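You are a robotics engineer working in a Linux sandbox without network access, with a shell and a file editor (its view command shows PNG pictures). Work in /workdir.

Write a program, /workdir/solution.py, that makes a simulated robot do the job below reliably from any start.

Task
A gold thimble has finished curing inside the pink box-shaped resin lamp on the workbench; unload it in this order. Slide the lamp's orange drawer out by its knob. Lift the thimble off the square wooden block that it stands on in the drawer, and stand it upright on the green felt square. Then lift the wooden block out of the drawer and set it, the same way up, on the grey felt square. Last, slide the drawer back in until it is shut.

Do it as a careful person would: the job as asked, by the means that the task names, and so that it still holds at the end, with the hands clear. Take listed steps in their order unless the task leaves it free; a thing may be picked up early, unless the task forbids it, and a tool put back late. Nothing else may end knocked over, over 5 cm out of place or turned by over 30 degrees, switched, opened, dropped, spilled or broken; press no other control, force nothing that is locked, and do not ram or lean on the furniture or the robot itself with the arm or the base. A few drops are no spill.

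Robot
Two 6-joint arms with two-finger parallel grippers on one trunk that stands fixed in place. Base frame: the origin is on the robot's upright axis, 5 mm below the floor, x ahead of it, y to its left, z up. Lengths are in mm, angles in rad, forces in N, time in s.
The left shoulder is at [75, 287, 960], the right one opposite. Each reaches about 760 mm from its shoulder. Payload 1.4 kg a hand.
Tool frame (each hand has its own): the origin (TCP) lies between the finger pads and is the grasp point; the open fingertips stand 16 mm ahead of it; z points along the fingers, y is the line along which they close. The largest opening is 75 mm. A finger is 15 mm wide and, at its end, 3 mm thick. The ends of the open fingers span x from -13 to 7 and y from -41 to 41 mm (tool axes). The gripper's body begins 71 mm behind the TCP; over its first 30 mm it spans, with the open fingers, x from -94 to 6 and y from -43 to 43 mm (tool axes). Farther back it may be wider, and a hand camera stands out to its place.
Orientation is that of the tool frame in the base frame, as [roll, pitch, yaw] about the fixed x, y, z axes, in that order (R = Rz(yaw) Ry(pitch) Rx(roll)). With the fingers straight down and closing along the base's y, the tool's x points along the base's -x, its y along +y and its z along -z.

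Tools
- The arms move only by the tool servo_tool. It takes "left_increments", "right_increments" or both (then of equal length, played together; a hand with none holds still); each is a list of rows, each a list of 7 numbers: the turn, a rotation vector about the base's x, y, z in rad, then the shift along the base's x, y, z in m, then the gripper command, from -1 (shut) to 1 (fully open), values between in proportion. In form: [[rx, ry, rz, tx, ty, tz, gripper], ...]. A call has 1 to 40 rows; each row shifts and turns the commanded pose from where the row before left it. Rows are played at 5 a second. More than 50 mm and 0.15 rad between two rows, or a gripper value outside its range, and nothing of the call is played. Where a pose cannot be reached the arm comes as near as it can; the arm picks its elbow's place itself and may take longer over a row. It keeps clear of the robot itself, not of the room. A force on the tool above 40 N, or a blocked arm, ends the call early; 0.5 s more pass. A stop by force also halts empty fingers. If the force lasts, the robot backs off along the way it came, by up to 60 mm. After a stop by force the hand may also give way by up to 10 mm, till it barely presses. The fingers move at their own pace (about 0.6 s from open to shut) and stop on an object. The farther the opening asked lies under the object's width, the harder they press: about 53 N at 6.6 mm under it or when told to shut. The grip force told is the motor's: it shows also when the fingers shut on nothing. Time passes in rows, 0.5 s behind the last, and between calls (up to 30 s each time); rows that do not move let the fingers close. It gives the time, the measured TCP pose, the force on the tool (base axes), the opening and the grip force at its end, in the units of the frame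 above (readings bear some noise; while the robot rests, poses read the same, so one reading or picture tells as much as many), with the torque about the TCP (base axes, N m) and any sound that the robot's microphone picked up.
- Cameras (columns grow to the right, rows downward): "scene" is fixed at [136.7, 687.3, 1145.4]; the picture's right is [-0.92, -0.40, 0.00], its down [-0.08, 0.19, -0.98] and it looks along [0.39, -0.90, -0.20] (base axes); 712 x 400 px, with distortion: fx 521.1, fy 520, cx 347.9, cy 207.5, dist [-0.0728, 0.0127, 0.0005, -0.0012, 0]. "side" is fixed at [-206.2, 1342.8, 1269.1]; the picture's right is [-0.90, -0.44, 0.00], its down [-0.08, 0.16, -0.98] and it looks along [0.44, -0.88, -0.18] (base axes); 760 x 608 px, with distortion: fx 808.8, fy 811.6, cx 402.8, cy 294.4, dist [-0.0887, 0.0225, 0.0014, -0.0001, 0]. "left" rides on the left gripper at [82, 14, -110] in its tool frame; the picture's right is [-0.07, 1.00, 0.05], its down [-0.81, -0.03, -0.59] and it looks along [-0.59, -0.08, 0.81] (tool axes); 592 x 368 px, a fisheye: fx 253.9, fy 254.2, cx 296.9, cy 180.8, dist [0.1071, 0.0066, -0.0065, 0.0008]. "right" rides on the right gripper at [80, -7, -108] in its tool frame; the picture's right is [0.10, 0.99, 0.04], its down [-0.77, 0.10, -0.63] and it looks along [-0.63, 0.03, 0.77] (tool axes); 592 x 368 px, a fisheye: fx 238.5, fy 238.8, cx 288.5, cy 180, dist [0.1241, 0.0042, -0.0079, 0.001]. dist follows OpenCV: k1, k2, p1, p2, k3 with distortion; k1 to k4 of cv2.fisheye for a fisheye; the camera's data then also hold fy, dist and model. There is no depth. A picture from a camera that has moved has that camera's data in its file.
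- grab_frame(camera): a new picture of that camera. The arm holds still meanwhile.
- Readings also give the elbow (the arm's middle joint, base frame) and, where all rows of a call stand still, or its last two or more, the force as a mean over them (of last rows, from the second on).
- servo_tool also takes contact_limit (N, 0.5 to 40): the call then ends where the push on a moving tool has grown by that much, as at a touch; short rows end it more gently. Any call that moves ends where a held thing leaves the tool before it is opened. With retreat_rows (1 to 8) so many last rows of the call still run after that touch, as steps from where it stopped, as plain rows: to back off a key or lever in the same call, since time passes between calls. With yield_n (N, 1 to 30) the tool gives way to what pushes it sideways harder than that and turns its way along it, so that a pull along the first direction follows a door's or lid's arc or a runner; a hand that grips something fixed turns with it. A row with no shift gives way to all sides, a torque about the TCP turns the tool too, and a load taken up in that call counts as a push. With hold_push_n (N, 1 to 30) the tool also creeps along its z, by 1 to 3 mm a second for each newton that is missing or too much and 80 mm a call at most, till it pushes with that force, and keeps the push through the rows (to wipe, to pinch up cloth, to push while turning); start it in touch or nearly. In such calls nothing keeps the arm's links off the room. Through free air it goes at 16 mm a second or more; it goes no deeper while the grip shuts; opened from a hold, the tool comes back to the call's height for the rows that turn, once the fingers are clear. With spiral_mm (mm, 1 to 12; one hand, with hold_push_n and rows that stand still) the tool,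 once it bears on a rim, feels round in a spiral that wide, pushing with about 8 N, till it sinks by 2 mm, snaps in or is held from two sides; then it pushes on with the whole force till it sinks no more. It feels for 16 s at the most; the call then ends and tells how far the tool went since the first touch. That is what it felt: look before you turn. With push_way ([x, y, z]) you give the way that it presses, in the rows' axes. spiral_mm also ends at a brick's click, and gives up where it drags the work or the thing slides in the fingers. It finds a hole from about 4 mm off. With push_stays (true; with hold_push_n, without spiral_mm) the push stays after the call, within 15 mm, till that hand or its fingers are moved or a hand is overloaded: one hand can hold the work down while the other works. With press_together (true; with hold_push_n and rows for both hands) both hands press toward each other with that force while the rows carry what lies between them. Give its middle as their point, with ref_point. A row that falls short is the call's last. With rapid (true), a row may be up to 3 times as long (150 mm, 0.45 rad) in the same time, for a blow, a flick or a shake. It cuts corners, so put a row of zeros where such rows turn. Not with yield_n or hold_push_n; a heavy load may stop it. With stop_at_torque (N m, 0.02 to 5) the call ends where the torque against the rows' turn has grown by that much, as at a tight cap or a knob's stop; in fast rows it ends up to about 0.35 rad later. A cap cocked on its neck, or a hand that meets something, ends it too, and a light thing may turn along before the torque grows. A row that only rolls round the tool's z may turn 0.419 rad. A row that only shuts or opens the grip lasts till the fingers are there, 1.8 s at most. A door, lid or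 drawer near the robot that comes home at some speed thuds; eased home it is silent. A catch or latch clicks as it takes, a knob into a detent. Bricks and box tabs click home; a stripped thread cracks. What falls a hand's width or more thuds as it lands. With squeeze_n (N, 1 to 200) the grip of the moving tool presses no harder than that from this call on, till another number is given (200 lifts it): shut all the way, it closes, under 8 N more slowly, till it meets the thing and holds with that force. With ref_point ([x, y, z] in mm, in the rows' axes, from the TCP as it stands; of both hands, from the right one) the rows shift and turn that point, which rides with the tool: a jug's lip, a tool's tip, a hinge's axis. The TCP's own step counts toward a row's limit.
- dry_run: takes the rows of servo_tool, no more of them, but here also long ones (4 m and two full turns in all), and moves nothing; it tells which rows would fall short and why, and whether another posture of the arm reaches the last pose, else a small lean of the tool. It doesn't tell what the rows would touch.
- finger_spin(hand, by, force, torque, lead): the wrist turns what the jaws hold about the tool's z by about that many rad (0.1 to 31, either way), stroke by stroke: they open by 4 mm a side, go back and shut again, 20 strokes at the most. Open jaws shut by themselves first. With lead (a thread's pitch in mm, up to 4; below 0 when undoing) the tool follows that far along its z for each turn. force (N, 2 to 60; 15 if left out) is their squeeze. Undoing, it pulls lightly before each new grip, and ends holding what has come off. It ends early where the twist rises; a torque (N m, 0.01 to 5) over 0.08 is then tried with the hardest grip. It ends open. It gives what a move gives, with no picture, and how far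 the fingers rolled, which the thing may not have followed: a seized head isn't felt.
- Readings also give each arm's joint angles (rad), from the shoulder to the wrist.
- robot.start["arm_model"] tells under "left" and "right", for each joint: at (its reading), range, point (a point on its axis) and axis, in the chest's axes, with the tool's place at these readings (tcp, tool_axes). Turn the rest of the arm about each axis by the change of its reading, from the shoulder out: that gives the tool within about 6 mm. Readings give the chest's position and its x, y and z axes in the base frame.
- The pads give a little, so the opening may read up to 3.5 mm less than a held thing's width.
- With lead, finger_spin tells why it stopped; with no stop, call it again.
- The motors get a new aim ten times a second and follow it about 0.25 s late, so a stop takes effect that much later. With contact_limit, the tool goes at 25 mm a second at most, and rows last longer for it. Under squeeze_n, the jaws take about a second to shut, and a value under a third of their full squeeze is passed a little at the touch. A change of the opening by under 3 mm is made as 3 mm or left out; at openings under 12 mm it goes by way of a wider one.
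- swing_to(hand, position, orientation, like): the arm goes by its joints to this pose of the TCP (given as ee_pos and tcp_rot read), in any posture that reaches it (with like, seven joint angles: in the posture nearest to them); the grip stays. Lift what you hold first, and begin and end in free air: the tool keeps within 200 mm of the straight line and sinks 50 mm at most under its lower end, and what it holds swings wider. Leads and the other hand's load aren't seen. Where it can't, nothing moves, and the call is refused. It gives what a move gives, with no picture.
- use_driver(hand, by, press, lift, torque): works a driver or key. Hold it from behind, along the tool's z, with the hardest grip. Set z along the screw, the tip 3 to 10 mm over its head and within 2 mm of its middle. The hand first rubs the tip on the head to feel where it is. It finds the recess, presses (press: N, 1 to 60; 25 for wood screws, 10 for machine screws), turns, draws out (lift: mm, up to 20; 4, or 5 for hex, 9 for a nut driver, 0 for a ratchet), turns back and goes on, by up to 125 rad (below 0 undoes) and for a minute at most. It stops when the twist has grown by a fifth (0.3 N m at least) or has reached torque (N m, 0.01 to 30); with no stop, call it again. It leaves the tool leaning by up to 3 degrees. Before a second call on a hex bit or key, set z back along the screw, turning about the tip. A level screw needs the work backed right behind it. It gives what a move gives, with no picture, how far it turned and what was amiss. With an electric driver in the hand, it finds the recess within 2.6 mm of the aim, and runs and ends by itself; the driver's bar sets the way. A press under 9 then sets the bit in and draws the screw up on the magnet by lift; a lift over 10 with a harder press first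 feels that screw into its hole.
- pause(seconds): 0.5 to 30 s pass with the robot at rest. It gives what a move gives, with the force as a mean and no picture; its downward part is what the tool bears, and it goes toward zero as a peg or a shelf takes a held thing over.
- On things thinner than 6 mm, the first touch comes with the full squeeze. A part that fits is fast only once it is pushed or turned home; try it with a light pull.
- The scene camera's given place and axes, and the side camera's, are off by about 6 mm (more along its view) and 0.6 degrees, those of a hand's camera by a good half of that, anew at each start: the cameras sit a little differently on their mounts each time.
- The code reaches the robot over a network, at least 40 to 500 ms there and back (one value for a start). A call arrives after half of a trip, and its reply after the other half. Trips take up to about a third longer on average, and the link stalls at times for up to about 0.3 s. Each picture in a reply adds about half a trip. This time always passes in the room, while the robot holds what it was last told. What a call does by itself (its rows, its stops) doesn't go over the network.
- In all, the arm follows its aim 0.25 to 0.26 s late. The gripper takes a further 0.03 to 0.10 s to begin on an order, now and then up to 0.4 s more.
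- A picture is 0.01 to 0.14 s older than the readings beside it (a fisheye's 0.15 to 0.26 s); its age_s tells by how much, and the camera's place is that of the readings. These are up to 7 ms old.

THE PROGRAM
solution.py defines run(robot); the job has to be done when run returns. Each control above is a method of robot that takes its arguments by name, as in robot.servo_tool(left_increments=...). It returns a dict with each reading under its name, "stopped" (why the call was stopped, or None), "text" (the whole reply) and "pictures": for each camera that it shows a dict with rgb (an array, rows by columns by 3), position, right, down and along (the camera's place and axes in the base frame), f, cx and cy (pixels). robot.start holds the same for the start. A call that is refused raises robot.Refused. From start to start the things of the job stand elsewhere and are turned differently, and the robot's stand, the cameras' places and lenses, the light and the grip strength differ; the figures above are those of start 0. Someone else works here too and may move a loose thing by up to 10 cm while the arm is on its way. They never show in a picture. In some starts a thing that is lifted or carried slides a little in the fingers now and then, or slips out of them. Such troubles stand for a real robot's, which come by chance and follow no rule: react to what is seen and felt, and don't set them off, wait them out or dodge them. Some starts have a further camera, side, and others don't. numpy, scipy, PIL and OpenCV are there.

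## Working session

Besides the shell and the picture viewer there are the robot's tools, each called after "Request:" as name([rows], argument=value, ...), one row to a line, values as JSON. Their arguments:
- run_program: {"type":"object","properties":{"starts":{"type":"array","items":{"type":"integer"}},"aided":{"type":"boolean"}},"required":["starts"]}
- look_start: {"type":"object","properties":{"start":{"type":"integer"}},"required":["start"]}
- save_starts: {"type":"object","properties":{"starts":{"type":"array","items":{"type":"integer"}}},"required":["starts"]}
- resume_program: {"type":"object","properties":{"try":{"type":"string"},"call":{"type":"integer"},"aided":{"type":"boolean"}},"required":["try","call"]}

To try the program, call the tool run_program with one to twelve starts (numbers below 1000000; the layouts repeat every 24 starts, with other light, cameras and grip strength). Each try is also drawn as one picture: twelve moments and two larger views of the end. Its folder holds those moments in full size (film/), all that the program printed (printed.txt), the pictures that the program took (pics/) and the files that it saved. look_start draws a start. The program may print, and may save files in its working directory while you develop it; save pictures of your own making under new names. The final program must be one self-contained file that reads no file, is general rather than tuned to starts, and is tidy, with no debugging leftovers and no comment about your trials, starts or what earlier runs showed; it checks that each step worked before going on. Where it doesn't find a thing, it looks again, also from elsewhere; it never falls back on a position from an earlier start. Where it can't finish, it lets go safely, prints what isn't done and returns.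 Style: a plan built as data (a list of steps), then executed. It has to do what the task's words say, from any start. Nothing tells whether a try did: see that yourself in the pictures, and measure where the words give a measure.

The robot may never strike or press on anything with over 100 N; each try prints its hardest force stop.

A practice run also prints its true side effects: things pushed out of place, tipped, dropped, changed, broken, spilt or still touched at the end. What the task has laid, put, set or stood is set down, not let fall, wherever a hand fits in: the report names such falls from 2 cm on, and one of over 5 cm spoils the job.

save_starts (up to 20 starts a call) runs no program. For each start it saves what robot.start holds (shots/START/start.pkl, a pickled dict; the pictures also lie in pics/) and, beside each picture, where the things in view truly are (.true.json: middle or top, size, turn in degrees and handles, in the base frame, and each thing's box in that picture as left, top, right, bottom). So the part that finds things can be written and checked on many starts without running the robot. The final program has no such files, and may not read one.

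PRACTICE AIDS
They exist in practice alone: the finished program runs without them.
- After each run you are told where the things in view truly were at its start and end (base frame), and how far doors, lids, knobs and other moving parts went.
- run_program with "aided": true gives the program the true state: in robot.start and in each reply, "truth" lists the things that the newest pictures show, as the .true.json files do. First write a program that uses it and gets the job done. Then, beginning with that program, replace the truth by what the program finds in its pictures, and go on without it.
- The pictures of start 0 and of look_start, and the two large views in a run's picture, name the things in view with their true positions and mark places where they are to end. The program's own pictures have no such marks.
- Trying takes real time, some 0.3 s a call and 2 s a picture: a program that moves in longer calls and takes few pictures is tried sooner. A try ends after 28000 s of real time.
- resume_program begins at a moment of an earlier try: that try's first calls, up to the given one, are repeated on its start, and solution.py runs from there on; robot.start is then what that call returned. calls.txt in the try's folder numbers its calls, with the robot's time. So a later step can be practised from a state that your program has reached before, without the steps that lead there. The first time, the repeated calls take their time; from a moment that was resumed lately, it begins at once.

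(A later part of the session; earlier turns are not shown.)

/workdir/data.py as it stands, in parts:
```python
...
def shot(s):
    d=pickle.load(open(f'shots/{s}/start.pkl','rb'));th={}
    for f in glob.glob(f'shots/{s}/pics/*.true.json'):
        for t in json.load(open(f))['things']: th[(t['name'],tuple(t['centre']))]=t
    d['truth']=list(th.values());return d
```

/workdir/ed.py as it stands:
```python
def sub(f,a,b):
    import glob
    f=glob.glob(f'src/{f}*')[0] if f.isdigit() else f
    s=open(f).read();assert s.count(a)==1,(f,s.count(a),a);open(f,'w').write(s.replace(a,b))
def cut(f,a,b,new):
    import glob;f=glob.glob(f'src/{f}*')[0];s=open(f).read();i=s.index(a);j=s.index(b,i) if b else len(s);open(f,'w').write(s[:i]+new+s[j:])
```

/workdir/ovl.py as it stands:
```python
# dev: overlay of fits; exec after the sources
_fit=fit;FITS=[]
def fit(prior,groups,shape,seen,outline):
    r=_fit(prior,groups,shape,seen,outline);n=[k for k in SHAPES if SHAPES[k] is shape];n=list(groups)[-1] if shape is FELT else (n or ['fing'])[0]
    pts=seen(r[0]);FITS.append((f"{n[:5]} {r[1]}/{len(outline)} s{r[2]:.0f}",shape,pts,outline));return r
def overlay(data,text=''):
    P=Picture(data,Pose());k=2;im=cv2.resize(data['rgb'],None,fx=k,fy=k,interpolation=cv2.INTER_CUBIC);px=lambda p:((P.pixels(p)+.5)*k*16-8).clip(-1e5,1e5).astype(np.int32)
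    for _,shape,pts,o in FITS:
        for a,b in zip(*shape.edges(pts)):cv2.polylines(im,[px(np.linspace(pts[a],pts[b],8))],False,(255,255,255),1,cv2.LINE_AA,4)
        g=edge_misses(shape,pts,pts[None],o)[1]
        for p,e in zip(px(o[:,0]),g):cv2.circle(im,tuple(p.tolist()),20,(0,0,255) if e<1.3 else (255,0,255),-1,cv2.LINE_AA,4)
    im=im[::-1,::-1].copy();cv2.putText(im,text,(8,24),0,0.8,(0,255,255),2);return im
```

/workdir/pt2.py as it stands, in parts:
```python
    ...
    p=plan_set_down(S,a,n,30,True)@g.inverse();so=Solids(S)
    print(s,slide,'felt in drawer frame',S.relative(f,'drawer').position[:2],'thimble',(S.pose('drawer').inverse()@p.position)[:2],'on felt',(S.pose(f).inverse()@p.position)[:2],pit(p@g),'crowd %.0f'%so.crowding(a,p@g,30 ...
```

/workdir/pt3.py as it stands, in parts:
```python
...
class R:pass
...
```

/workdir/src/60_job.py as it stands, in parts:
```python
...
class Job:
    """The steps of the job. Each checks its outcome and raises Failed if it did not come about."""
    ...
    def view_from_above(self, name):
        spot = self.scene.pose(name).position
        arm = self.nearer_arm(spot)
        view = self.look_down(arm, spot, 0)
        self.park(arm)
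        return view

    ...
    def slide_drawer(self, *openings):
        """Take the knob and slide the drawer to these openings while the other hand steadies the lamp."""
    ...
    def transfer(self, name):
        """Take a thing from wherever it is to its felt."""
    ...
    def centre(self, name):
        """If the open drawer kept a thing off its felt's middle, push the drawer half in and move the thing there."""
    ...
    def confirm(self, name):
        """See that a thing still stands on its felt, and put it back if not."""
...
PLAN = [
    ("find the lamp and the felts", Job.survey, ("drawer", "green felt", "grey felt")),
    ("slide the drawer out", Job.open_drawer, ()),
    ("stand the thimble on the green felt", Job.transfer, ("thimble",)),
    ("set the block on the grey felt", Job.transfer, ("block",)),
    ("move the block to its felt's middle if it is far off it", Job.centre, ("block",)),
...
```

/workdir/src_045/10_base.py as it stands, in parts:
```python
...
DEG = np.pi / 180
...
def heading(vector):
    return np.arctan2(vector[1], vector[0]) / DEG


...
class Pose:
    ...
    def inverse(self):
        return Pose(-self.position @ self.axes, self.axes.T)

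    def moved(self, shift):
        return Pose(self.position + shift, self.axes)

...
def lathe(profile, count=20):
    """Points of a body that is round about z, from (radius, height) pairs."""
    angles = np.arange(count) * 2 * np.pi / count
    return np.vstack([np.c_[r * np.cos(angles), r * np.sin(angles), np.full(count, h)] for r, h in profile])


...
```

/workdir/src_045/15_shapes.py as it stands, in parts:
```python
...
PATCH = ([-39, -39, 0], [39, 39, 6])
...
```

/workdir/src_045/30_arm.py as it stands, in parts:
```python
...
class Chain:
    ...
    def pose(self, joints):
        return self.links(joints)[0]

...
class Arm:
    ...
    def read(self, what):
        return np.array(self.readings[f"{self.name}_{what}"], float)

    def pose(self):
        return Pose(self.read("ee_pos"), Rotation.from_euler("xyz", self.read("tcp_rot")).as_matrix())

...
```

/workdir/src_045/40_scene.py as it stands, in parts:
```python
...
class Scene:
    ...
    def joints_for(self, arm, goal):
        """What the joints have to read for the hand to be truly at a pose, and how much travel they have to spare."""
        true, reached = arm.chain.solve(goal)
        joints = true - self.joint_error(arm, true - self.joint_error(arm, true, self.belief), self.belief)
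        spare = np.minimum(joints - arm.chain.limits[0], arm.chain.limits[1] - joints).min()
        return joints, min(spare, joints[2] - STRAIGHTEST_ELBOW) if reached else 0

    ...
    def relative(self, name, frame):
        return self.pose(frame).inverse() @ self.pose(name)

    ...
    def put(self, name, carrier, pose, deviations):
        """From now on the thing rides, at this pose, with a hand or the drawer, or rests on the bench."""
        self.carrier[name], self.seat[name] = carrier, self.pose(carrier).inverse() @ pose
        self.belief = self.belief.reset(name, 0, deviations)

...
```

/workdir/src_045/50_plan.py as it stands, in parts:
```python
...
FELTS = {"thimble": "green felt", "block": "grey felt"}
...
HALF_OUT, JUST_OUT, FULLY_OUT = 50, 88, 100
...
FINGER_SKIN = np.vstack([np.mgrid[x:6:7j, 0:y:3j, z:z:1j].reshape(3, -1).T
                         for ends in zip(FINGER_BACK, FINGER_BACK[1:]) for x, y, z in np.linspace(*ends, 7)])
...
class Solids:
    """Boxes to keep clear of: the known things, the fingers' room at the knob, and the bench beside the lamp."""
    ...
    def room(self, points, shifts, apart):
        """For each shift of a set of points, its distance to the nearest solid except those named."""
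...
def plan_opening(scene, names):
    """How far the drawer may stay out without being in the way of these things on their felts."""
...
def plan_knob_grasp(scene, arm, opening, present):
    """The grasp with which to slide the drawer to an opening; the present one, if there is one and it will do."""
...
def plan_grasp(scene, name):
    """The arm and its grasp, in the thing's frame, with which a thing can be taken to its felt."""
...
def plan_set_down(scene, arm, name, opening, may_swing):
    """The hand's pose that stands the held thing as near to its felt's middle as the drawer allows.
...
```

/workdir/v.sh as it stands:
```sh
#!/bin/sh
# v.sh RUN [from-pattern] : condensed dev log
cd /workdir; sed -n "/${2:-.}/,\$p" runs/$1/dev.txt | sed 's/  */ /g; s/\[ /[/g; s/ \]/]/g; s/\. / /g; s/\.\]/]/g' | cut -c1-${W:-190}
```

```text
truly, parts that move: resin lamp tray slides from 0 (shut) to 105 (open) mm: 0 at the start, 0 to 101.5 on the way, 0 at the end; glue gun dock power switch turns from -10 (shut) to 10 (open) degrees: -10 at the start, -10 to -10 on the way, -10 at the end; label printer text key slides from 0 (shut) to 3 (open) mm: -0 at the start, -0 to -0 on the way, -0 at the end; label printer print key slides from 0 (shut) to 3 (open) mm: -0 at the start, -0 to -0 on the way, -0 at the end; glue gun trigger slides from 0 (shut) to 9 (open) mm: -0 at the start, -0 to -0 on the way, -0 at the end; resin lamp start key slides from 0 (shut) to 3 (open) mm: -0 at the start, -0 to -0 on the way, -0 at the end; embosser crank turns from 0 (shut) to 1080 (open) degrees: 0 at the start, 0 to 0 on the way, 0 at the end
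Done: find the lamp and the felts
Done: slide the drawer out
Done: stand the thimble on the green felt
Done: set the block on the grey felt
Done: move the block to its felt's middle if it is far off it
Done: slide the drawer shut
Done: see that the thimble still stands on its felt
Done: see that the block is still on its felt
Done: see that the block is the same way up

start 9618: the program ran to its end; ended at 211 s after 152 calls; force stops 0; side effects: none; picture: runs/045_start9618/film.png
truly, at the start (base frame, mm): resin lamp tray middle [704.0, 10.0, 880.0], slid to 0.0 (shut 0.0, open 105.0); felt patch middle [479.0, -119.0, 864.0], turned 141.0 degrees; printing block middle [710.0, 9.0, 886.0], turned -92.0 degrees; felt patch middle [524.0, 218.0, 864.0], turned 160.0 degrees; felt flower middle [432.0, 236.0, 864.0], turned -90.0 degrees; resin pendant middle [417.0, 40.0, 865.0], turned -45.0 degrees; resin pendant middle [420.0, -26.0, 865.0], turned -151.0 degrees; wooden tag middle [456.0, 383.0, 864.0], turned -150.0 degrees; tape cassette middle [517.0, -286.0, 869.0], turned -54.0 degrees; chipboard tag middle [451.0, -378.0, 863.0], turned -113.0 degrees; glue gun dock power switch middle [646.0, 202.0, 886.0], turned to -10.0 degrees (shut -10.0, open 10.0); glue gun trigger middle [697.0, 230.0, 961.0], slid to -0.0 (shut 0.0, open 9.0); label printer text key middle [663.0, -174.0, 913.0], slid to -0.0 (shut 0.0, open 3.0); glue gun dock middle [692.0, 230.0, 881.0], turned -92.0 degrees; label printer print key middle [661.0, -244.0, 913.0], slid to -0.0 (shut 0.0, open 3.0); glue gun middle [722.0, 229.0, 950.0], turned -92.0 degrees
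truly, at the end (base frame, mm): resin lamp tray middle [704.0, 10.0, 880.0], slid to 0.0 (shut 0.0, open 105.0); thimble middle [484.0, -114.0, 878.0], turned -93.0 degrees; felt patch middle [479.0, -119.0, 864.0], turned 141.0 degrees; printing block middle [525.0, 219.0, 879.0], turned -101.0 degrees; felt patch middle [524.0, 218.0, 864.0], turned 160.0 degrees; felt flower middle [432.0, 236.0, 864.0], turned -90.0 degrees; tape cassette middle [517.0, -286.0, 869.0], turned -54.0 degrees; chipboard tag middle [451.0, -378.0, 863.0], turned -113.0 degrees; wooden tag middle [456.0, 383.0, 864.0], turned -150.0 degrees; resin pendant middle [417.0, 40.0, 865.0], turned -45.0 degrees; resin pendant middle [420.0, -26.0, 865.0], turned -151.0 degrees; glue gun dock power switch middle [646.0, 202.0, 886.0], turned to -10.0 degrees (shut -10.0, open 10.0); rubber stamp middle [526.0, -458.0, 896.0], turned -70.0 degrees; label printer print key middle [661.0, -244.0, 913.0], slid to -0.0 (shut 0.0, open 3.0); label printer text key middle [663.0, -174.0, 913.0], slid to -0.0 (shut 0.0, open 3.0); glue gun trigger middle [697.0, 230.0, 961.0], slid to -0.0 (shut 0.0, open 9.0)
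truly, parts that move: resin lamp tray slides from 0 (shut) to 105 (open) mm: 0 at the start, 0 to 103.2 on the way, 0 at the end; glue gun dock power switch turns from -10 (shut) to 10 (open) degrees: -10 at the start, -10 to -10 on the way, -10 at the end; glue gun trigger slides from 0 (shut) to 9 (open) mm: -0 at the start, -0 to -0 on the way, -0 at the end; label printer text key slides from 0 (shut) to 3 (open) mm: -0 at the start, -0 to -0 on the way, -0 at the end; label printer print key slides from 0 (shut) to 3 (open) mm: -0 at the start, -0 to -0 on the way, -0 at the end; embosser crank turns from 0 (shut) to 1080 (open) degrees: 0 at the start, 0 to 0 on the way, 0 at the end; resin lamp start key slides from 0 (shut) to 3 (open) mm: -0 at the start, -0 to -0 on the way, -0 at the end
Done: find the lamp and the felts
Done: slide the drawer out
Done: stand the thimble on the green felt
Done: set the block on the grey felt
Done: move the block to its felt's middle if it is far off it
Done: slide the drawer shut
Done: see that the thimble still stands on its felt
Done: see that the block is still on its felt
Done: see that the block is the same way up

start 9623: the program ran to its end; ended at 308 s after 198 calls; force stops 0; side effects: none; picture: runs/045_start9623/film.png
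truly, at the start (base frame, mm): resin lamp tray middle [701.0, 26.0, 887.0], slid to 0.0 (shut 0.0, open 105.0); felt patch middle [478.0, -209.0, 871.0], turned -169.0 degrees; printing block middle [706.0, 26.0, 893.0], turned -89.0 degrees; felt patch middle [485.0, 131.0, 871.0], turned 75.0 degrees; resin pendant middle [439.0, 33.0, 872.0], turned -59.0 degrees; resin pendant middle [435.0, -32.0, 872.0], turned -76.0 degrees; felt flower middle [431.0, 235.0, 871.0], turned -91.0 degrees; wooden tag middle [437.0, 305.0, 871.0], turned -35.0 degrees; chipboard tag middle [446.0, -373.0, 870.0], turned -100.0 degrees; tape cassette middle [572.0, -295.0, 876.0], turned -94.0 degrees; glue gun dock power switch middle [632.0, 214.0, 893.0], turned to -10.0 degrees (shut -10.0, open 10.0); label printer text key middle [670.0, -160.0, 920.0], slid to -0.0 (shut 0.0, open 3.0)
truly, at the end (base frame, mm): resin lamp tray middle [701.0, 27.0, 887.0], slid to 0.0 (shut 0.0, open 105.0); thimble middle [479.0, -210.0, 884.0], turned -102.0 degrees; felt patch middle [478.0, -209.0, 871.0], turned -169.0 degrees; printing block middle [478.0, 135.0, 886.0], turned -111.0 degrees; felt patch middle [485.0, 131.0, 871.0], turned 75.0 degrees; felt flower middle [431.0, 235.0, 871.0], turned -91.0 degrees; wooden tag middle [437.0, 305.0, 871.0], turned -35.0 degrees; chipboard tag middle [446.0, -373.0, 870.0], turned -100.0 degrees; tape cassette middle [572.0, -295.0, 876.0], turned -94.0 degrees; resin pendant middle [439.0, 33.0, 872.0], turned -59.0 degrees; resin pendant middle [435.0, -32.0, 872.0], turned -76.0 degrees; glue gun dock power switch middle [632.0, 214.0, 893.0], turned to -10.0 degrees (shut -10.0, open 10.0); glue gun trigger middle [682.0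, 245.0, 968.0], slid to -0.0 (shut 0.0, open 9.0); label printer print key middle [672.0, -230.0, 920.0], slid to -0.0 (shut 0.0, open 3.0); label printer text key middle [670.0, -160.0, 920.0], slid to -0.0 (shut 0.0, open 3.0); glue gun middle [707.0, 246.0, 957.0], turned -89.0 degrees
truly, parts that move: resin lamp tray slides from 0 (shut) to 105 (open) mm: 0 at the start, 0 to 103.9 on the way, 0 at the end; glue gun dock power switch turns from -10 (shut) to 10 (open) degrees: -10 at the start, -10 to -10 on the way, -10 at the end; label printer text key slides from 0 (shut) to 3 (open) mm: -0 at the start, -0 to -0 on the way, -0 at the end; glue gun trigger slides from 0 (shut) to 9 (open) mm: -0 at the start, -0 to -0 on the way, -0 at the end; embosser crank turns from 0 (shut) to 1080 (open) degrees: 0 at the start, 0 to 0 on the way, 0 at the end; resin lamp start key slides from 0 (shut) to 3 (open) mm: -0 at the start, -0 to -0 on the way, -0 at the end; label printer print key slides from 0 (shut) to 3 (open) mm: -0 at the start, -0 to -0 on the way, -0 at the end
Done: find the lamp and the felts
Done: slide the drawer out
Done: stand the thimble on the green felt
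Trouble with 'set the block on the grey felt': stopped in row 2 (left hand): the held thing left the tool; the commanded pose is now the measured one
Trouble with 'set the block on the grey felt': stopped in row 6 (left hand): the held thing left the tool; the commanded pose is now the measured one
Done: set the block on the grey felt
Done: move the block to its felt's middle if it is far off it
Done: slide the drawer shut
Done: see that the thimble still stands on its felt
Done: see that the block is still on its felt
Done: see that the block is the same way up
```

```bash
cd /workdir && python ends.py 045 && cp m.png m2.png && ls runs/045_start9619/pics | grep png | tr '\n' ' '; grep -v "servo_tool$\|grab_frame$" runs/045_start9619/calls.txt | cut -c1-200
```

```text
000_left.png 000_right.png 000_scene.png 000_side.png 002_left.png 005_right.png 007_left.png 010_left.png 012_left.png 017_left.png 019_right.png 022_right.png 024_right.png 029_right.png 030_left.png 032_right.png 033_left.png 036_right.png 037_left.png 039_right.png 040_left.png 043_right.png 044_left.png 046_right.png 047_left.png 049_right.png 050_left.png 058_left.png 061_left.png 066_left.png 068_left.png 071_left.png 076_right.png 081_left.png 084_left.png 086_left.png 089_left.png 095_right.png 098_right.png 100_right.png 105_right.png 108_right.png 110_right.png 112_right.png 116_right.png 118_right.png 123_left.png 125_left.png 128_left.png 132_left.png 135_left.png 137_left.png 139_right.png 141_right.png 145_left.png 148_left.png 150_left.png 153_left.png 156_left.png 158_left.png 160_left.png 166_left.png 168_right.png 170_right.png 173_right.png 177_right.png 178_left.png 180_right.png 181_left.png 186_right.png 188_right.png 190_right.png 195_right.png 196_left.png 198_right.png 199_left.png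 201_right.png 202_left.png 204_right.png 205_left.png 207_right.png 208_left.png 211_right.png 212_left.png 214_right.png 215_left.png 217_right.png 218_left.png 225_left.png 227_left.png 229_left.png 233_left.png 236_left.png 
```

View /workdir/m2.png

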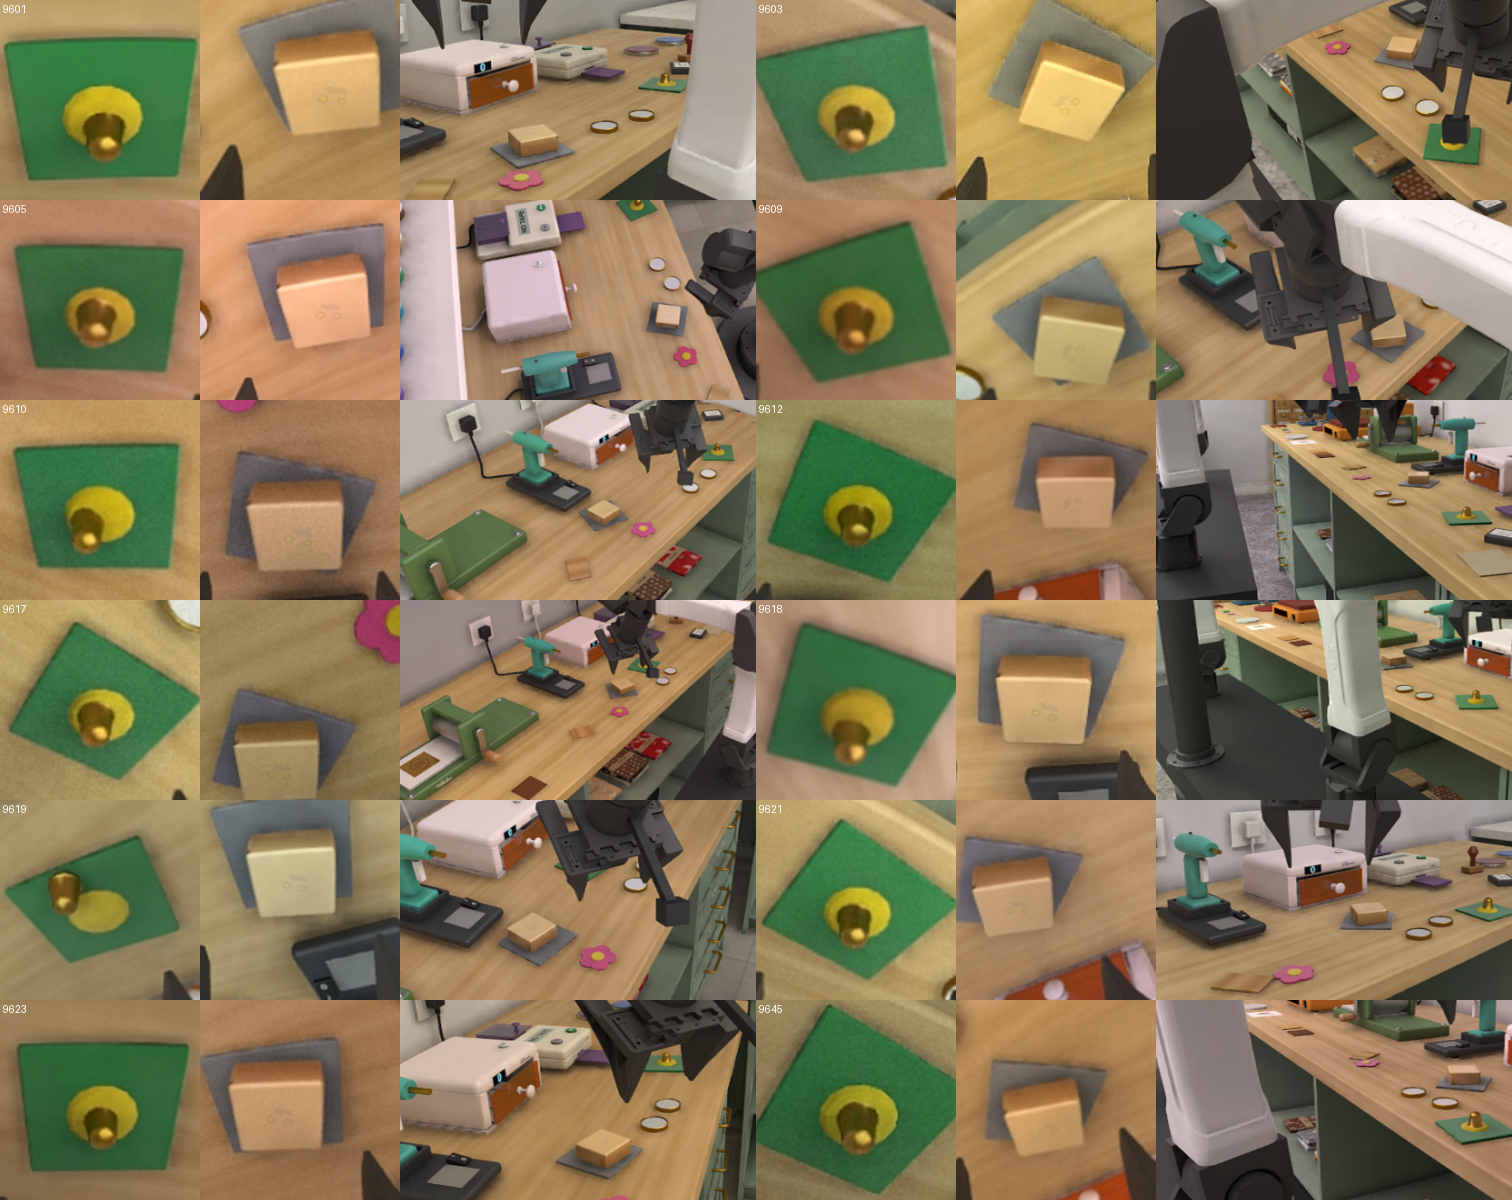

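```bash
cd /workdir && cat pt7.py | head -50; python - <<'E'
from PIL import Image, ImageDraw
d='runs/045_start9619/pics/'
n=['108_right','110_right','112_right','116_right','173_right','177_right']
W=Image.new('RGB',(592*3,368*2))
for i,k in enumerate(n):
    im=Image.open(d+k+'.png').convert('RGB');ImageDraw.Draw(im).text((4,4),k,fill='white');W.paste(im,(592*(i%3),368*(i//3)))
W.save('m.png')
E
```

```text
exec(open('pt3.py').read().split('def one')[0])
exec(open(sys.argv[1]+'/60_job.py').read())
for s in range(24):
    st=shot(s);r=R();r.start=st;J=Job(r);S=J.scene;arms=S.arms;T=st['truth']
    tr=[t for t in T if t['name']=='resin lamp tray'][0];h=tr['handles'][0];B=S.belief
    B.mean[B.slots['lamp']]=h[0],h[1],heading(-np.array(tr['axis']));B.mean[B.slots['bench']]=h[2]-35
    for n,f in zip(('green felt','grey felt'),sorted([t for t in T if t['name']=='felt patch'],key=lambda t:t['centre'][1])):B.mean[B.slots[n]]=*f['centre'][:2],f['yaw']
    B.mean[B.slots['slide']]=plan_opening(S,FELTS)+1;o=[]
    def go(a,p):
        e=p@a.camera_place;aim=a.pose().axes.T@st['pictures'][a.name]['along'];o.append('%2.0f/%3.0f/%2.0f'%(np.arccos(unit(spot-e)@p.axes@aim)/DEG,np.linalg.norm(spot-e),-np.arcsin(unit(spot-e)[2])/DEG))
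    J.go=go;S.look=lambda a:0
    spot=S.pose('block').position
    for sw in(0,-40,40):J.look_down(J.nearer_arm(spot),spot,sw)
    for n,w in(('thimble',30),('block',63)):
        a,g=plan_grasp(S,n);q=S.joints_for(a,S.pose(n)@g)[0];a.joints=lambda q=q:q;S.put(n,a.name,S.pose(n),1)
        q=J.joints_near(a,S.pose(a.name).moved(Z*34));a.joints=lambda q=q:q
        a.readings[a.name+'_grip_width']=w-14
        G=plan_set_down(S,a,n,w,True);rt=plan_route(S,a,n,G.moved(Z*38));hh=max((p@g.inverse()).position[2] for p in rt)-S.belief['bench'][0]
        o.append('| %s %d %2.0f%s'%(a.name[0],len(rt),hh,' HIGH %s'%S.relative(FELTS[n],'lamp').position[:2].round() if hh>70 else ''));S.put(n,'bench',G@g.inverse(),1)
    S.belief.mean[B.slots['slide']]=0;o.append('|')
    for n in FELTS:spot=S.pose(n).position;J.look_down(J.nearer_arm(spot),spot,0)
    print('%2d'%s,*o)
```

View /workdir/m.png

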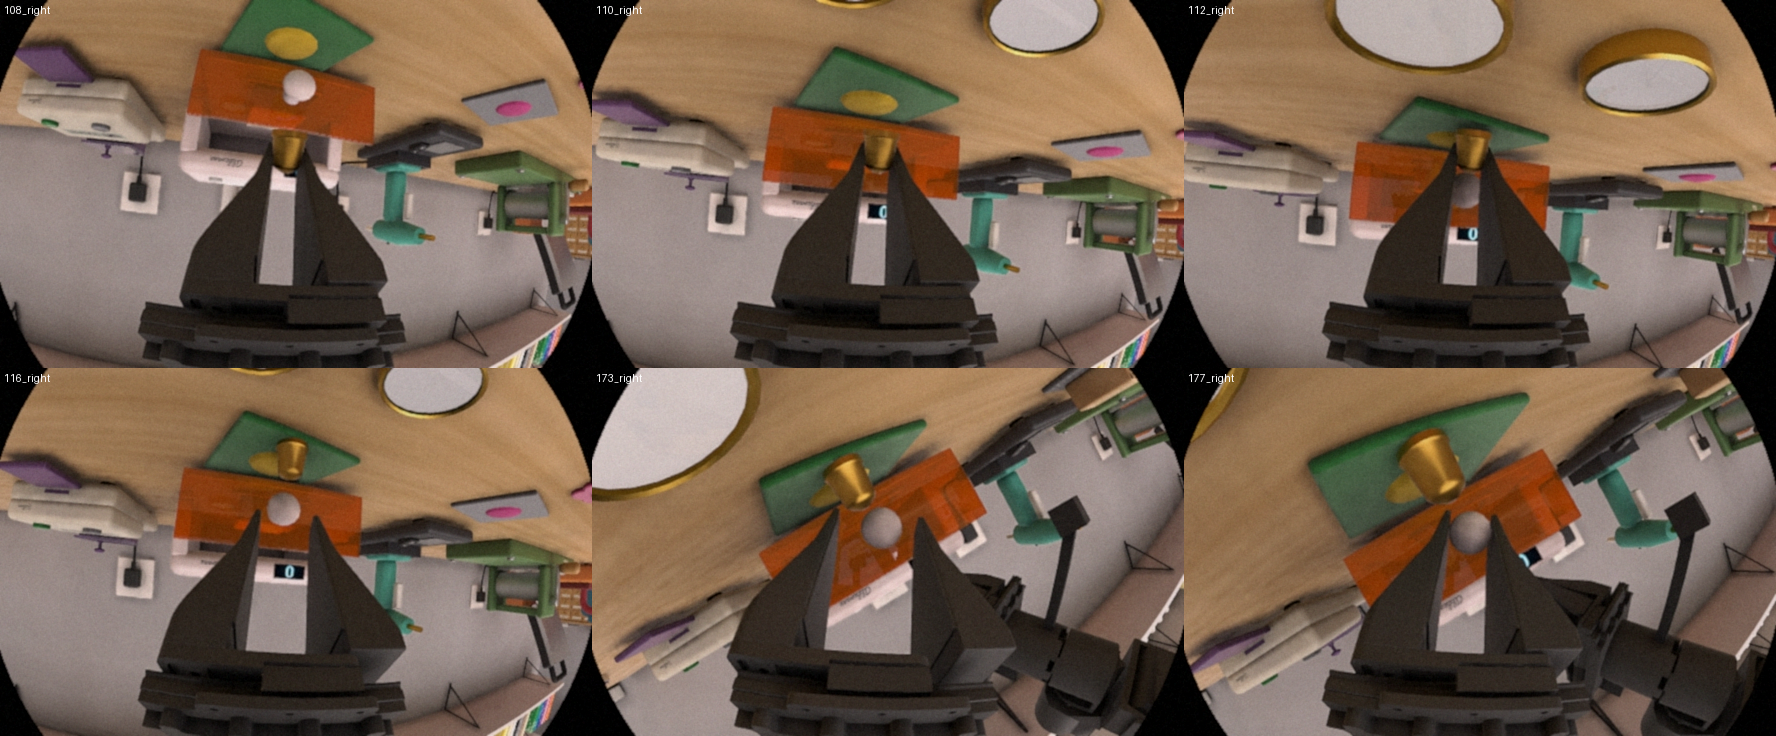

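```bash
cd /workdir && cat > pt8.py <<'E'
exec(open('pt3.py').read().split('def one')[0])
exec(open(sys.argv[1]+'/60_job.py').read())
def setup(s,extra=0):
    st=shot(s);r=R();r.start=st;J=Job(r);S=J.scene;T=st['truth']
    tr=[t for t in T if t['name']=='resin lamp tray'][0];h=tr['handles'][0];B=S.belief
    B.mean[B.slots['lamp']]=h[0],h[1],heading(-np.array(tr['axis']));B.mean[B.slots['bench']]=h[2]-35
    for n,f in zip(('green felt','grey felt'),sorted([t for t in T if t['name']=='felt patch'],key=lambda t:t['centre'][1])):B.mean[B.slots[n]]=*f['centre'][:2],f['yaw']
    B.mean[B.slots['slide']]=plan_opening(S,FELTS)+extra
    return J,S
def plan(s,extra,side=None):
    J,S=setup(s,extra);n='thimble';arms=S.arms
    if side:
        S.arms={side:arms[side]}
    a,g=plan_grasp(S,n);S.arms=arms
    q=S.joints_for(a,S.pose(n)@g)[0];a.joints=lambda q=q:q;S.put(n,a.name,S.pose(n),1)
    G=plan_set_down(S,a,n,30,True);S.put(n,'bench',G@g.inverse(),1)
    S.put('block','bench',S.pose('grey felt').moved(Z*6),1)
    k=plan_knob_grasp(S,J.right,50,None);sol=Solids(S);sol.boxes=[b for b in sol.boxes if b[0]=='thimble']
    f=FINGER_SKIN+Y*20;room=sol.room(S.pose('drawer')@k@np.vstack([f,f*(1,-1,1)]),np.zeros((1,3)),[])[0]
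    print(s,'slide %3.0f'%S.slide,a.name[0],'felt in drawer',S.relative('green felt','drawer').position[:2].round(),'thimble in drawer',S.relative(n,'drawer').position[:2].round(),'in felt',S.relative(n,'green felt').position[:2].round(),'yaw %4.0f pitch %2.0f'%(heading(np.cross(G.axes[:,1],Z)),np.arccos(-G.axes[2,2])/DEG),'knob room %4.1f'%room,'kz',k.axes[:,2].round(2))
if len(sys.argv)>2:
    for s in (19,):
        for extra in (-2,0,3):
            for side in('left','right'):plan(s,extra,side)
    for s in (9,16,17):plan(s,1)
    J,S=setup(19);S.put('block','bench',S.pose('grey felt').moved(Z*6),1)
    k=plan_knob_grasp(S,J.right,50,None);f=FINGER_SKIN+Y*20;P=k@np.vstack([f,f*(1,-1,1)])
    T=lathe([(9.5,6),(9,12),(8,18),(7,24),(4.5,27),(0,28.5)],24)
    print('true clearance of default grasp; rows y, cols x',list(range(-32,9,4)))
    for y in range(12,-57,-6):print('%4d'%y,*['%3.0f'%np.linalg.norm((T+(x,y,0))[:,None]-P,axis=2).min() for x in range(-32,9,4)])
E
python pt8.py src 1
```

```text
19 slide  86 l felt in drawer [-4. -8.] thimble in drawer [-22.  -6.] in felt [-19.  -3.] yaw    0 pitch 46 knob room  5.7 kz [ 0.75  0.39 -0.53]
19 slide  86 r felt in drawer [-4. -8.] thimble in drawer [-26.  -6.] in felt [-22.  -4.] yaw   16 pitch 47 knob room  4.4 kz [ 0.75  0.31 -0.58]
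19 slide  88 l felt in drawer [-2. -8.] thimble in drawer [-23.  -6.] in felt [-22.  -4.] yaw    0 pitch 46 knob room  6.5 kz [ 0.75  0.39 -0.53]
19 slide  88 r felt in drawer [-2. -8.] thimble in drawer [-27.  -6.] in felt [-25.  -5.] yaw   16 pitch 47 knob room  5.1 kz [ 0.75  0.31 -0.58]
19 slide  91 l felt in drawer [ 1. -8.] thimble in drawer [-23.  -5.] in felt [-24.  -4.] yaw    0 pitch 46 knob room  6.8 kz [ 0.75  0.39 -0.53]
19 slide  91 r felt in drawer [ 1. -8.] thimble in drawer [-23.  -5.] in felt [-24.  -4.] yaw    1 pitch 49 knob room  4.5 kz [ 0.72  0.41 -0.56]
9 slide 101 r felt in drawer [ -5. -44.] thimble in drawer [ -8. -45.] in felt [1. 3.] yaw   39 pitch 42 knob room  6.9 kz [ 0.79  0.2  -0.58]
16 slide  89 r felt in drawer [ -4. -35.] thimble in drawer [-13. -42.] in felt [-10.   7.] yaw   28 pitch 48 knob room  5.4 kz [ 0.79  0.2  -0.58]
17 slide 101 r felt in drawer [-16. -21.] thimble in drawer [-18. -27.] in felt [ 5. -3.] yaw   14 pitch 36 knob room  4.8 kz [ 0.48  0.59 -0.65]
true clearance of default grasp; rows y, cols x [-32, -28, -24, -20, -16, -12, -8, -4, 0, 4, 8]
  12  27  25  23  21  19  17  15  14  13  12  12
   6  24  22  20  18  16  14  12   9   8   7   7
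   0  20  17  15  13  11   9   7   5   3   2   2
  -6  15  13  10   8   6   4   2   1   1   1   1
 -12  11   9   6   4   2   1   1   0   1   1   1
 -18   9   6   4   1   1   1   1   1   1   1   1
 -24   6   4   1   1   1   1   0   1   1   1   0
 -30   4   1   1   1   1   1   1   2   1   1   0
 -36   2   1   2   1   1   2   2   3   3   4   4
 -42   2   2   3   4   5   6   6   7   7   8   9
 -48   4   5   7   8   9  10  10  11  12  12  13
 -54   8   9  11  11  12  14  14  15  16  16  17
```

```bash
cd /workdir && python - <<'E'
from ed import sub, cut
cut('60','    def centre(self, name):','    def confirm(self, name):','''    def centre(self, name, tolerance, opening):
        """Set a thing down anew if it is too far off its felt's middle, with the drawer at most this far out."""
        scene = self.scene
        if name not in scene.lost and scene.carrier[name] not in scene.arms:
            self.view_from_above(name)
        miss = np.linalg.norm(scene.relative(name, FELTS[name]).position - Z * PATCH[1][2])
        if name in scene.lost or miss > tolerance:
            if scene.slide > opening + 10:
                self.slide_drawer(opening)
            self.transfer(name)

''')
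sub('60','''    ("set the block on the grey felt", Job.transfer, ("block",)),
    ("move the block to its felt's middle if it is far off it", Job.centre, ("block",)),
''','''    ("move the thimble inward if it is at its felt's edge", Job.centre, ("thimble", 27, FULLY_OUT)),
    ("set the block on the grey felt", Job.transfer, ("block",)),
    ("move the block inward if it is at its felt's edge", Job.centre, ("block", 15, HALF_OUT)),
''')
E
cat > fc.py <<'E'
PLAN[3]=(PLAN[3][0],PLAN[3][1],("thimble",5,FULLY_OUT))
_v=Job.view_from_above
def _vfa(s,n):
    b=s.scene.relative(n,FELTS[n]).position.round(1);v=_v(s,n)
    print(' above',n,b,'->',s.scene.relative(n,FELTS[n]).position.round(1),sorted(v.sighted),'slide %.1f'%s.scene.slide);return v
Job.view_from_above=_vfa
E
cat build.sh; ./build.sh dev fc.py
```

```text
#!/bin/sh
cd /workdir
if [ "$1" = dev ]; then cat src/*.py ovl.py dev.py $2 > solution.py; else cat src/*.py > solution.py; fi
python -m py_compile solution.py && wc -l solution.py
1553 solution.py
```

Request:
run_program(starts=[9619,3019,7219], aided=true)

```text
start 9619: the program ran to its end; ended at 388 s after 264 calls; force stops 0; side effects: print block was dragged, not carried; thimble was dragged, not carried; picture: runs/046_start9619/film.png
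truly, at the start (base frame, mm): resin lamp tray middle [731.0, 35.0, 886.0], slid to 0.0 (shut 0.0, open 105.0); felt patch middle [574.0, 8.0, 870.0], turned -10.0 degrees; printing block middle [737.0, 35.0, 892.0], turned -83.0 degrees; felt patch middle [521.0, 218.0, 870.0], turned -96.0 degrees; felt flower middle [428.0, 210.0, 869.0], turned -82.0 degrees; resin pendant middle [477.0, -32.0, 870.0], turned -84.0 degrees; wooden tag middle [411.0, 374.0, 869.0], turned -107.0 degrees; resin pendant middle [467.0, 29.0, 870.0], turned -132.0 degrees; glue gun dock power switch middle [645.0, 216.0, 891.0], turned to -10.0 degrees (shut -10.0, open 10.0); glue gun trigger middle [692.0, 252.0, 966.0], slid to -0.0 (shut 0.0, open 9.0); tape cassette middle [567.0, -362.0, 875.0], turned -48.0 degrees; leather patch middle [392.0, 579.0, 869.0], turned -83.0 degrees; glue gun dock middle [687.0, 251.0, 887.0], turned -83.0 degrees
truly, at the end (base frame, mm): resin lamp tray middle [641.0, 24.0, 886.0], slid to 91.1 (shut 0.0, open 105.0); thimble middle [671.0, 15.0, 914.0], turned -125.0 degrees; felt patch middle [574.0, 8.0, 870.0], turned -10.0 degrees; printing block middle [647.0, 25.0, 892.0], turned -83.0 degrees; felt patch middle [521.0, 218.0, 870.0], turned -96.0 degrees; felt flower middle [428.0, 210.0, 869.0], turned -82.0 degrees; wooden tag middle [411.0, 374.0, 869.0], turned -107.0 degrees; tape cassette middle [567.0, -362.0, 875.0], turned -48.0 degrees; resin pendant middle [477.0, -32.0, 870.0], turned -84.0 degrees; resin pendant middle [467.0, 29.0, 870.0], turned -132.0 degrees; chipboard tag middle [531.0, -441.0, 868.0], turned -75.0 degrees; glue gun dock power switch middle [645.0, 216.0, 891.0], turned to -10.0 degrees (shut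 -10.0, open 10.0); glue gun trigger middle [692.0, 252.0, 966.0], slid to -0.0 (shut 0.0, open 9.0); rubber stamp middle [621.0, -443.0, 902.0], turned -89.0 degrees; glue gun middle [717.0, 255.0, 956.0], turned -83.0 degrees; glue gun dock middle [687.0, 251.0, 887.0], turned -83.0 degrees
truly, parts that move: resin lamp tray slides from 0 (shut) to 105 (open) mm: 0 at the start, 0 to 102.8 on the way, 91.1 at the end; glue gun dock power switch turns from -10 (shut) to 10 (open) degrees: -10 at the start, -10 to -10 on the way, -10 at the end; glue gun trigger slides from 0 (shut) to 9 (open) mm: -0 at the start, -0 to -0 on the way, -0 at the end; embosser crank turns from 0 (shut) to 1080 (open) degrees: 0 at the start, 0 to 0 on the way, 0 at the end; embosser roller turns from 0 (shut) to 360 (open) degrees: 0 at the start, 0 to 0 on the way, 0 at the end; label printer print key slides from 0 (shut) to 3 (open) mm: -0 at the start, -0 to -0 on the way, -0 at the end; resin lamp start key slides from 0 (shut) to 3 (open) mm: -0 at the start, -0 to -0 on the way, -0 at the end; label printer text key slides from 0 (shut) to 3 (open) mm: -0 at the start, -0 to -0 on the way, -0 at the end

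start 3019: the program ran to its end; ended at 266 s after 189 calls; force stops 0; side effects: none; picture: runs/046_start3019/film.png
truly, at the start (base frame, mm): resin lamp tray middle [731.0, 35.0, 886.0], slid to 0.0 (shut 0.0, open 105.0); thimble middle [737.0, 35.0, 914.0], turned -83.0 degrees; felt patch middle [574.0, 8.0, 870.0], turned -10.0 degrees; printing block middle [737.0, 35.0, 892.0], turned -83.0 degrees; felt patch middle [521.0, 218.0, 870.0], turned -96.0 degrees; tape cassette middle [567.0, -362.0, 875.0], turned -48.0 degrees; chipboard tag middle [531.0, -441.0, 868.0], turned -75.0 degrees; felt flower middle [428.0, 210.0, 869.0], turned -82.0 degrees; rubber stamp middle [621.0, -443.0, 902.0], turned -89.0 degrees; resin pendant middle [477.0, -32.0, 870.0], turned -84.0 degrees; resin pendant middle [467.0, 29.0, 870.0], turned -132.0 degrees; sign board middle [558.0, -589.0, 873.0], turned -83.0 degrees; label printer print key middle [727.0, -222.0, 918.0], slid to -0.0 (shut 0.0, open 3.0); ink pad middle [717.0, -416.0, 873.0], turned -135.0 degrees; wooden tag middle [411.0, 374.0, 869.0], turned -107.0 degrees; label printer text key middle [719.0, -153.0, 918.0], slid to -0.0 (shut 0.0, open 3.0)
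truly, at the end (base frame, mm): resin lamp tray middle [731.0, 35.0, 886.0], slid to 0.1 (shut 0.0, open 105.0); thimble middle [547.0, 10.0, 883.0], turned -48.0 degrees; felt patch middle [574.0, 9.0, 870.0], turned -10.0 degrees; printing block middle [524.0, 218.0, 884.0], turned -97.0 degrees; felt patch middle [521.0, 218.0, 870.0], turned -96.0 degrees; felt flower middle [428.0, 210.0, 869.0], turned -82.0 degrees; wooden tag middle [411.0, 374.0, 869.0], turned -107.0 degrees; tape cassette middle [567.0, -362.0, 875.0], turned -48.0 degrees; resin pendant middle [477.0, -32.0, 870.0], turned -84.0 degrees; resin pendant middle [467.0, 29.0, 870.0], turned -132.0 degrees; chipboard tag middle [531.0, -441.0, 868.0], turned -75.0 degrees; glue gun dock power switch middle [645.0, 216.0, 891.0], turned to -10.0 degrees (shut -10.0, open 10.0); glue gun trigger middle [692.0, 252.0, 966.0], slid to -0.0 (shut 0.0, open 9.0); rubber stamp middle [621.0, -443.0, 902.0], turned -89.0 degrees; glue gun middle [717.0, 255.0, 956.0], turned -83.0 degrees; glue gun dock middle [687.0, 251.0, 887.0], turned -83.0 degrees
truly, parts that move: resin lamp tray slides from 0 (shut) to 105 (open) mm: 0 at the start, 0 to 103 on the way, 0.1 at the end; label printer print key slides from 0 (shut) to 3 (open) mm: -0 at the start, -0 to -0 on the way, -0 at the end; label printer text key slides from 0 (shut) to 3 (open) mm: -0 at the start, -0 to -0 on the way, -0 at the end; glue gun dock power switch turns from -10 (shut) to 10 (open) degrees: -10 at the start, -10 to -10 on the way, -10 at the end; glue gun trigger slides from 0 (shut) to 9 (open) mm: -0 at the start, -0 to -0 on the way, -0 at the end; resin lamp start key slides from 0 (shut) to 3 (open) mm: -0 at the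 start, -0 to -0 on the way, -0 at the end; embosser crank turns from 0 (shut) to 1080 (open) degrees: 0 at the start, 0 to 0 on the way, 0 at the end; embosser roller turns from 0 (shut) to 360 (open) degrees: 0 at the start, 0 to 0 on the way, 0 at the end

start 7219: the program ran to its end; ended at 332 s after 205 calls; force stops 0; side effects: none; picture: runs/046_start7219/film.png
truly, at the start (base frame, mm): resin lamp tray middle [731.0, 35.0, 886.0], slid to 0.0 (shut 0.0, open 105.0); thimble middle [737.0, 35.0, 914.0], turned -83.0 degrees; felt patch middle [574.0, 8.0, 870.0], turned -10.0 degrees; printing block middle [737.0, 35.0, 892.0], turned -83.0 degrees; felt patch middle [521.0, 218.0, 870.0], turned -96.0 degrees; tape cassette middle [567.0, -362.0, 875.0], turned -48.0 degrees; chipboard tag middle [531.0, -441.0, 868.0], turned -75.0 degrees; felt flower middle [428.0, 210.0, 869.0], turned -82.0 degrees; rubber stamp middle [621.0, -443.0, 902.0], turned -89.0 degrees; resin pendant middle [467.0, 29.0, 870.0], turned -132.0 degrees; resin pendant middle [477.0, -32.0, 870.0], turned -84.0 degrees; wooden tag middle [411.0, 374.0, 869.0], turned -107.0 degrees; sign board middle [558.0, -589.0, 873.0], turned -83.0 degrees; label printer print key middle [727.0, -222.0, 918.0], slid to -0.0 (shut 0.0, open 3.0); ink pad middle [717.0, -416.0, 873.0], turned -135.0 degrees; label printer text key middle [719.0, -153.0, 918.0], slid to -0.0 (shut 0.0, open 3.0)
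truly, at the end (base frame, mm): resin lamp tray middle [732.0, 36.0, 886.0], slid to 0.0 (shut 0.0, open 105.0); thimble middle [548.0, 8.0, 883.0], turned -52.0 degrees; felt patch middle [574.0, 7.0, 870.0], turned -10.0 degrees; printing block middle [523.0, 218.0, 884.0], turned -99.0 degrees; felt patch middle [521.0, 218.0, 870.0], turned -96.0 degrees; felt flower middle [428.0, 210.0, 869.0], turned -82.0 degrees; wooden tag middle [411.0, 374.0, 869.0], turned -107.0 degrees; tape cassette middle [567.0, -362.0, 875.0], turned -48.0 degrees; resin pendant middle [477.0, -32.0, 870.0], turned -84.0 degrees; resin pendant middle [467.0, 29.0, 870.0], turned -132.0 degrees; chipboard tag middle [531.0, -441.0, 868.0], turned -75.0 degrees; glue gun dock power switch middle [645.0, 216.0, 891.0], turned to -10.0 degrees (shut -10.0, open 10.0); glue gun trigger middle [692.0, 252.0, 966.0], slid to -0.0 (shut 0.0, open 9.0); rubber stamp middle [621.0, -443.0, 902.0], turned -89.0 degrees; glue gun middle [717.0, 255.0, 956.0], turned -83.0 degrees; glue gun dock middle [687.0, 251.0, 887.0], turned -83.0 degrees
truly, parts that move: resin lamp tray slides from 0 (shut) to 105 (open) mm: 0 at the start, 0 to 102 on the way, 0 at the end; label printer print key slides from 0 (shut) to 3 (open) mm: -0 at the start, -0 to -0 on the way, -0 at the end; label printer text key slides from 0 (shut) to 3 (open) mm: -0 at the start, -0 to -0 on the way, -0 at the end; glue gun dock power switch turns from -10 (shut) to 10 (open) degrees: -10 at the start, -10 to -10 on the way, -10 at the end; glue gun trigger slides from 0 (shut) to 9 (open) mm: -0 at the start, -0 to -0 on the way, -0 at the end; resin lamp start key slides from 0 (shut) to 3 (open) mm: -0 at the start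, -0 to -0 on the way, -0 at the end; embosser crank turns from 0 (shut) to 1080 (open) degrees: 0 at the start, 0 to 0 on the way, 0 at the end; embosser roller turns from 0 (shut) to 360 (open) degrees: 0 at the start, 0 to 0 on the way, 0 at the end
```

```bash
cd /workdir && ls runs/046_start9619; cat runs/046_start9619/printed.txt | cut -c1-200; grep -n "Trouble\|Done\|Not done\|above" runs/046_start9619/dev.txt | cut -c1-220; for s in 3019 7219; do grep -h "Trouble\|above" runs/046_start$s/dev.txt | cut -c1-200; done; cat h.sh; ls runs/046_start9619/pics | grep png | sed -n 33,200p | tr '\n' ' ' | sed 's/.png//g'
```

```text
calls.txt
dev.txt
film
film.png
log.pkl
pics
printed.txt
solution.py
7:Done: find the lamp and the felts
71:Done: slide the drawer out
87:Trouble with 'stand the thimble on the green felt': stopped in row 3 (left hand): the held thing left the tool; the commanded pose is now the measured one
144:Trouble with 'stand the thimble on the green felt': the thimble is not to be found
208:Trouble with 'stand the thimble on the green felt': the thimble is not to be found
281:Trouble with 'stand the thimble on the green felt': the thimble is not to be found
354:Trouble with 'stand the thimble on the green felt': the thimble is not to be found
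427:Trouble with 'stand the thimble on the green felt': the thimble is not to be found
434:Not done: stand the thimble on the green felt; move the thimble inward if it is at its felt's edge; set the block on the grey felt; move the block inward if it is at its felt's edge; slide the drawer shut; see that t
 above thimble [-21.5  -5.8   5.8] -> [-23.8  -6.1   6.2] ['block', 'drawer', 'green felt', 'lamp', 'thimble'] slide 89.5
 above block [6.9 0.  2.3] -> [6.9 0.3 1.9] ['block', 'drawer', 'green felt', 'thimble'] slide 89.8
 above thimble [-26.2  -3.8   5.2] -> [-26.7  -3.5   5.2] ['drawer', 'green felt', 'lamp', 'thimble'] slide -0.9
 above block [7.3 0.3 3. ] -> [7.9 1.  2.9] ['block', 'green felt', 'thimble'] slide -0.7
 above block [7.9 1.  2.9] -> [8.1 1.2 2.9] ['block', 'green felt', 'thimble'] slide -0.7
 above thimble [-23.8  -5.8   6. ] -> [-24.3  -5.6   6.4] ['drawer', 'green felt', 'grey felt', 'lamp', 'thimble'] slide 90.4
 above block [6.1 0.4 2.4] -> [5.7 0.7 2.1] ['block', 'drawer', 'green felt'] slide 90.9
 above thimble [-24.8  -3.8   5.5] -> [-25.9  -4.2   5.5] ['drawer', 'green felt', 'lamp', 'thimble'] slide -0.7
 above block [8.6 0.3 1.8] -> [7.6 1.1 1.6] ['block', 'green felt', 'thimble'] slide -0.6
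 above block [7.6 1.1 1.6] -> [7.2 1.3 1.5] ['block', 'green felt', 'thimble'] slide -0.6
#!/bin/sh
# h.sh RUN pattern: events with the last go/est before each
W=300 ./v.sh "$1" "$2" | awk '/^ go/{g=$0} /^ est/{e=$0} /^ grip/{if(g)print g;if(e)print e;g="";e="";print} /Trouble|Done|Not done|EXC|!!|guess/{if(e)print e;e="";print}' | sed 's/np.float64//; s/ moved.*//; s/Trouble with .*.: /T: /; s/\(err \[[^]]*\]\) \[[^]]*\]/\1/; s/ None//' | cut -c1-120
078_right 083_left 086_left 088_left 092_left 095_right 099_left 103_left 105_left 109_right 112_left 116_right 119_right 122_left 124_left 126_left 130_left 133_right 137_left 140_left 143_left 146_right 150_left 153_right 157_right 159_right 162_right 165_left 167_left 169_left 173_left 176_right 179_left 182_left 185_left 188_left 191_left 194_right 197_left 200_left 203_left 206_right 210_right 212_left 214_left 216_left 219_left 223_right 226_left 228_left 232_left 235_left 237_left 240_right 244_left 246_left 249_left 253_right 256_right 258_left 260_left 262_left 266_left 269_right 272_left 274_left 277_left 281_left 283_left 286_right 289_left 293_right 296_right 298_right 301_right 303_left 
```

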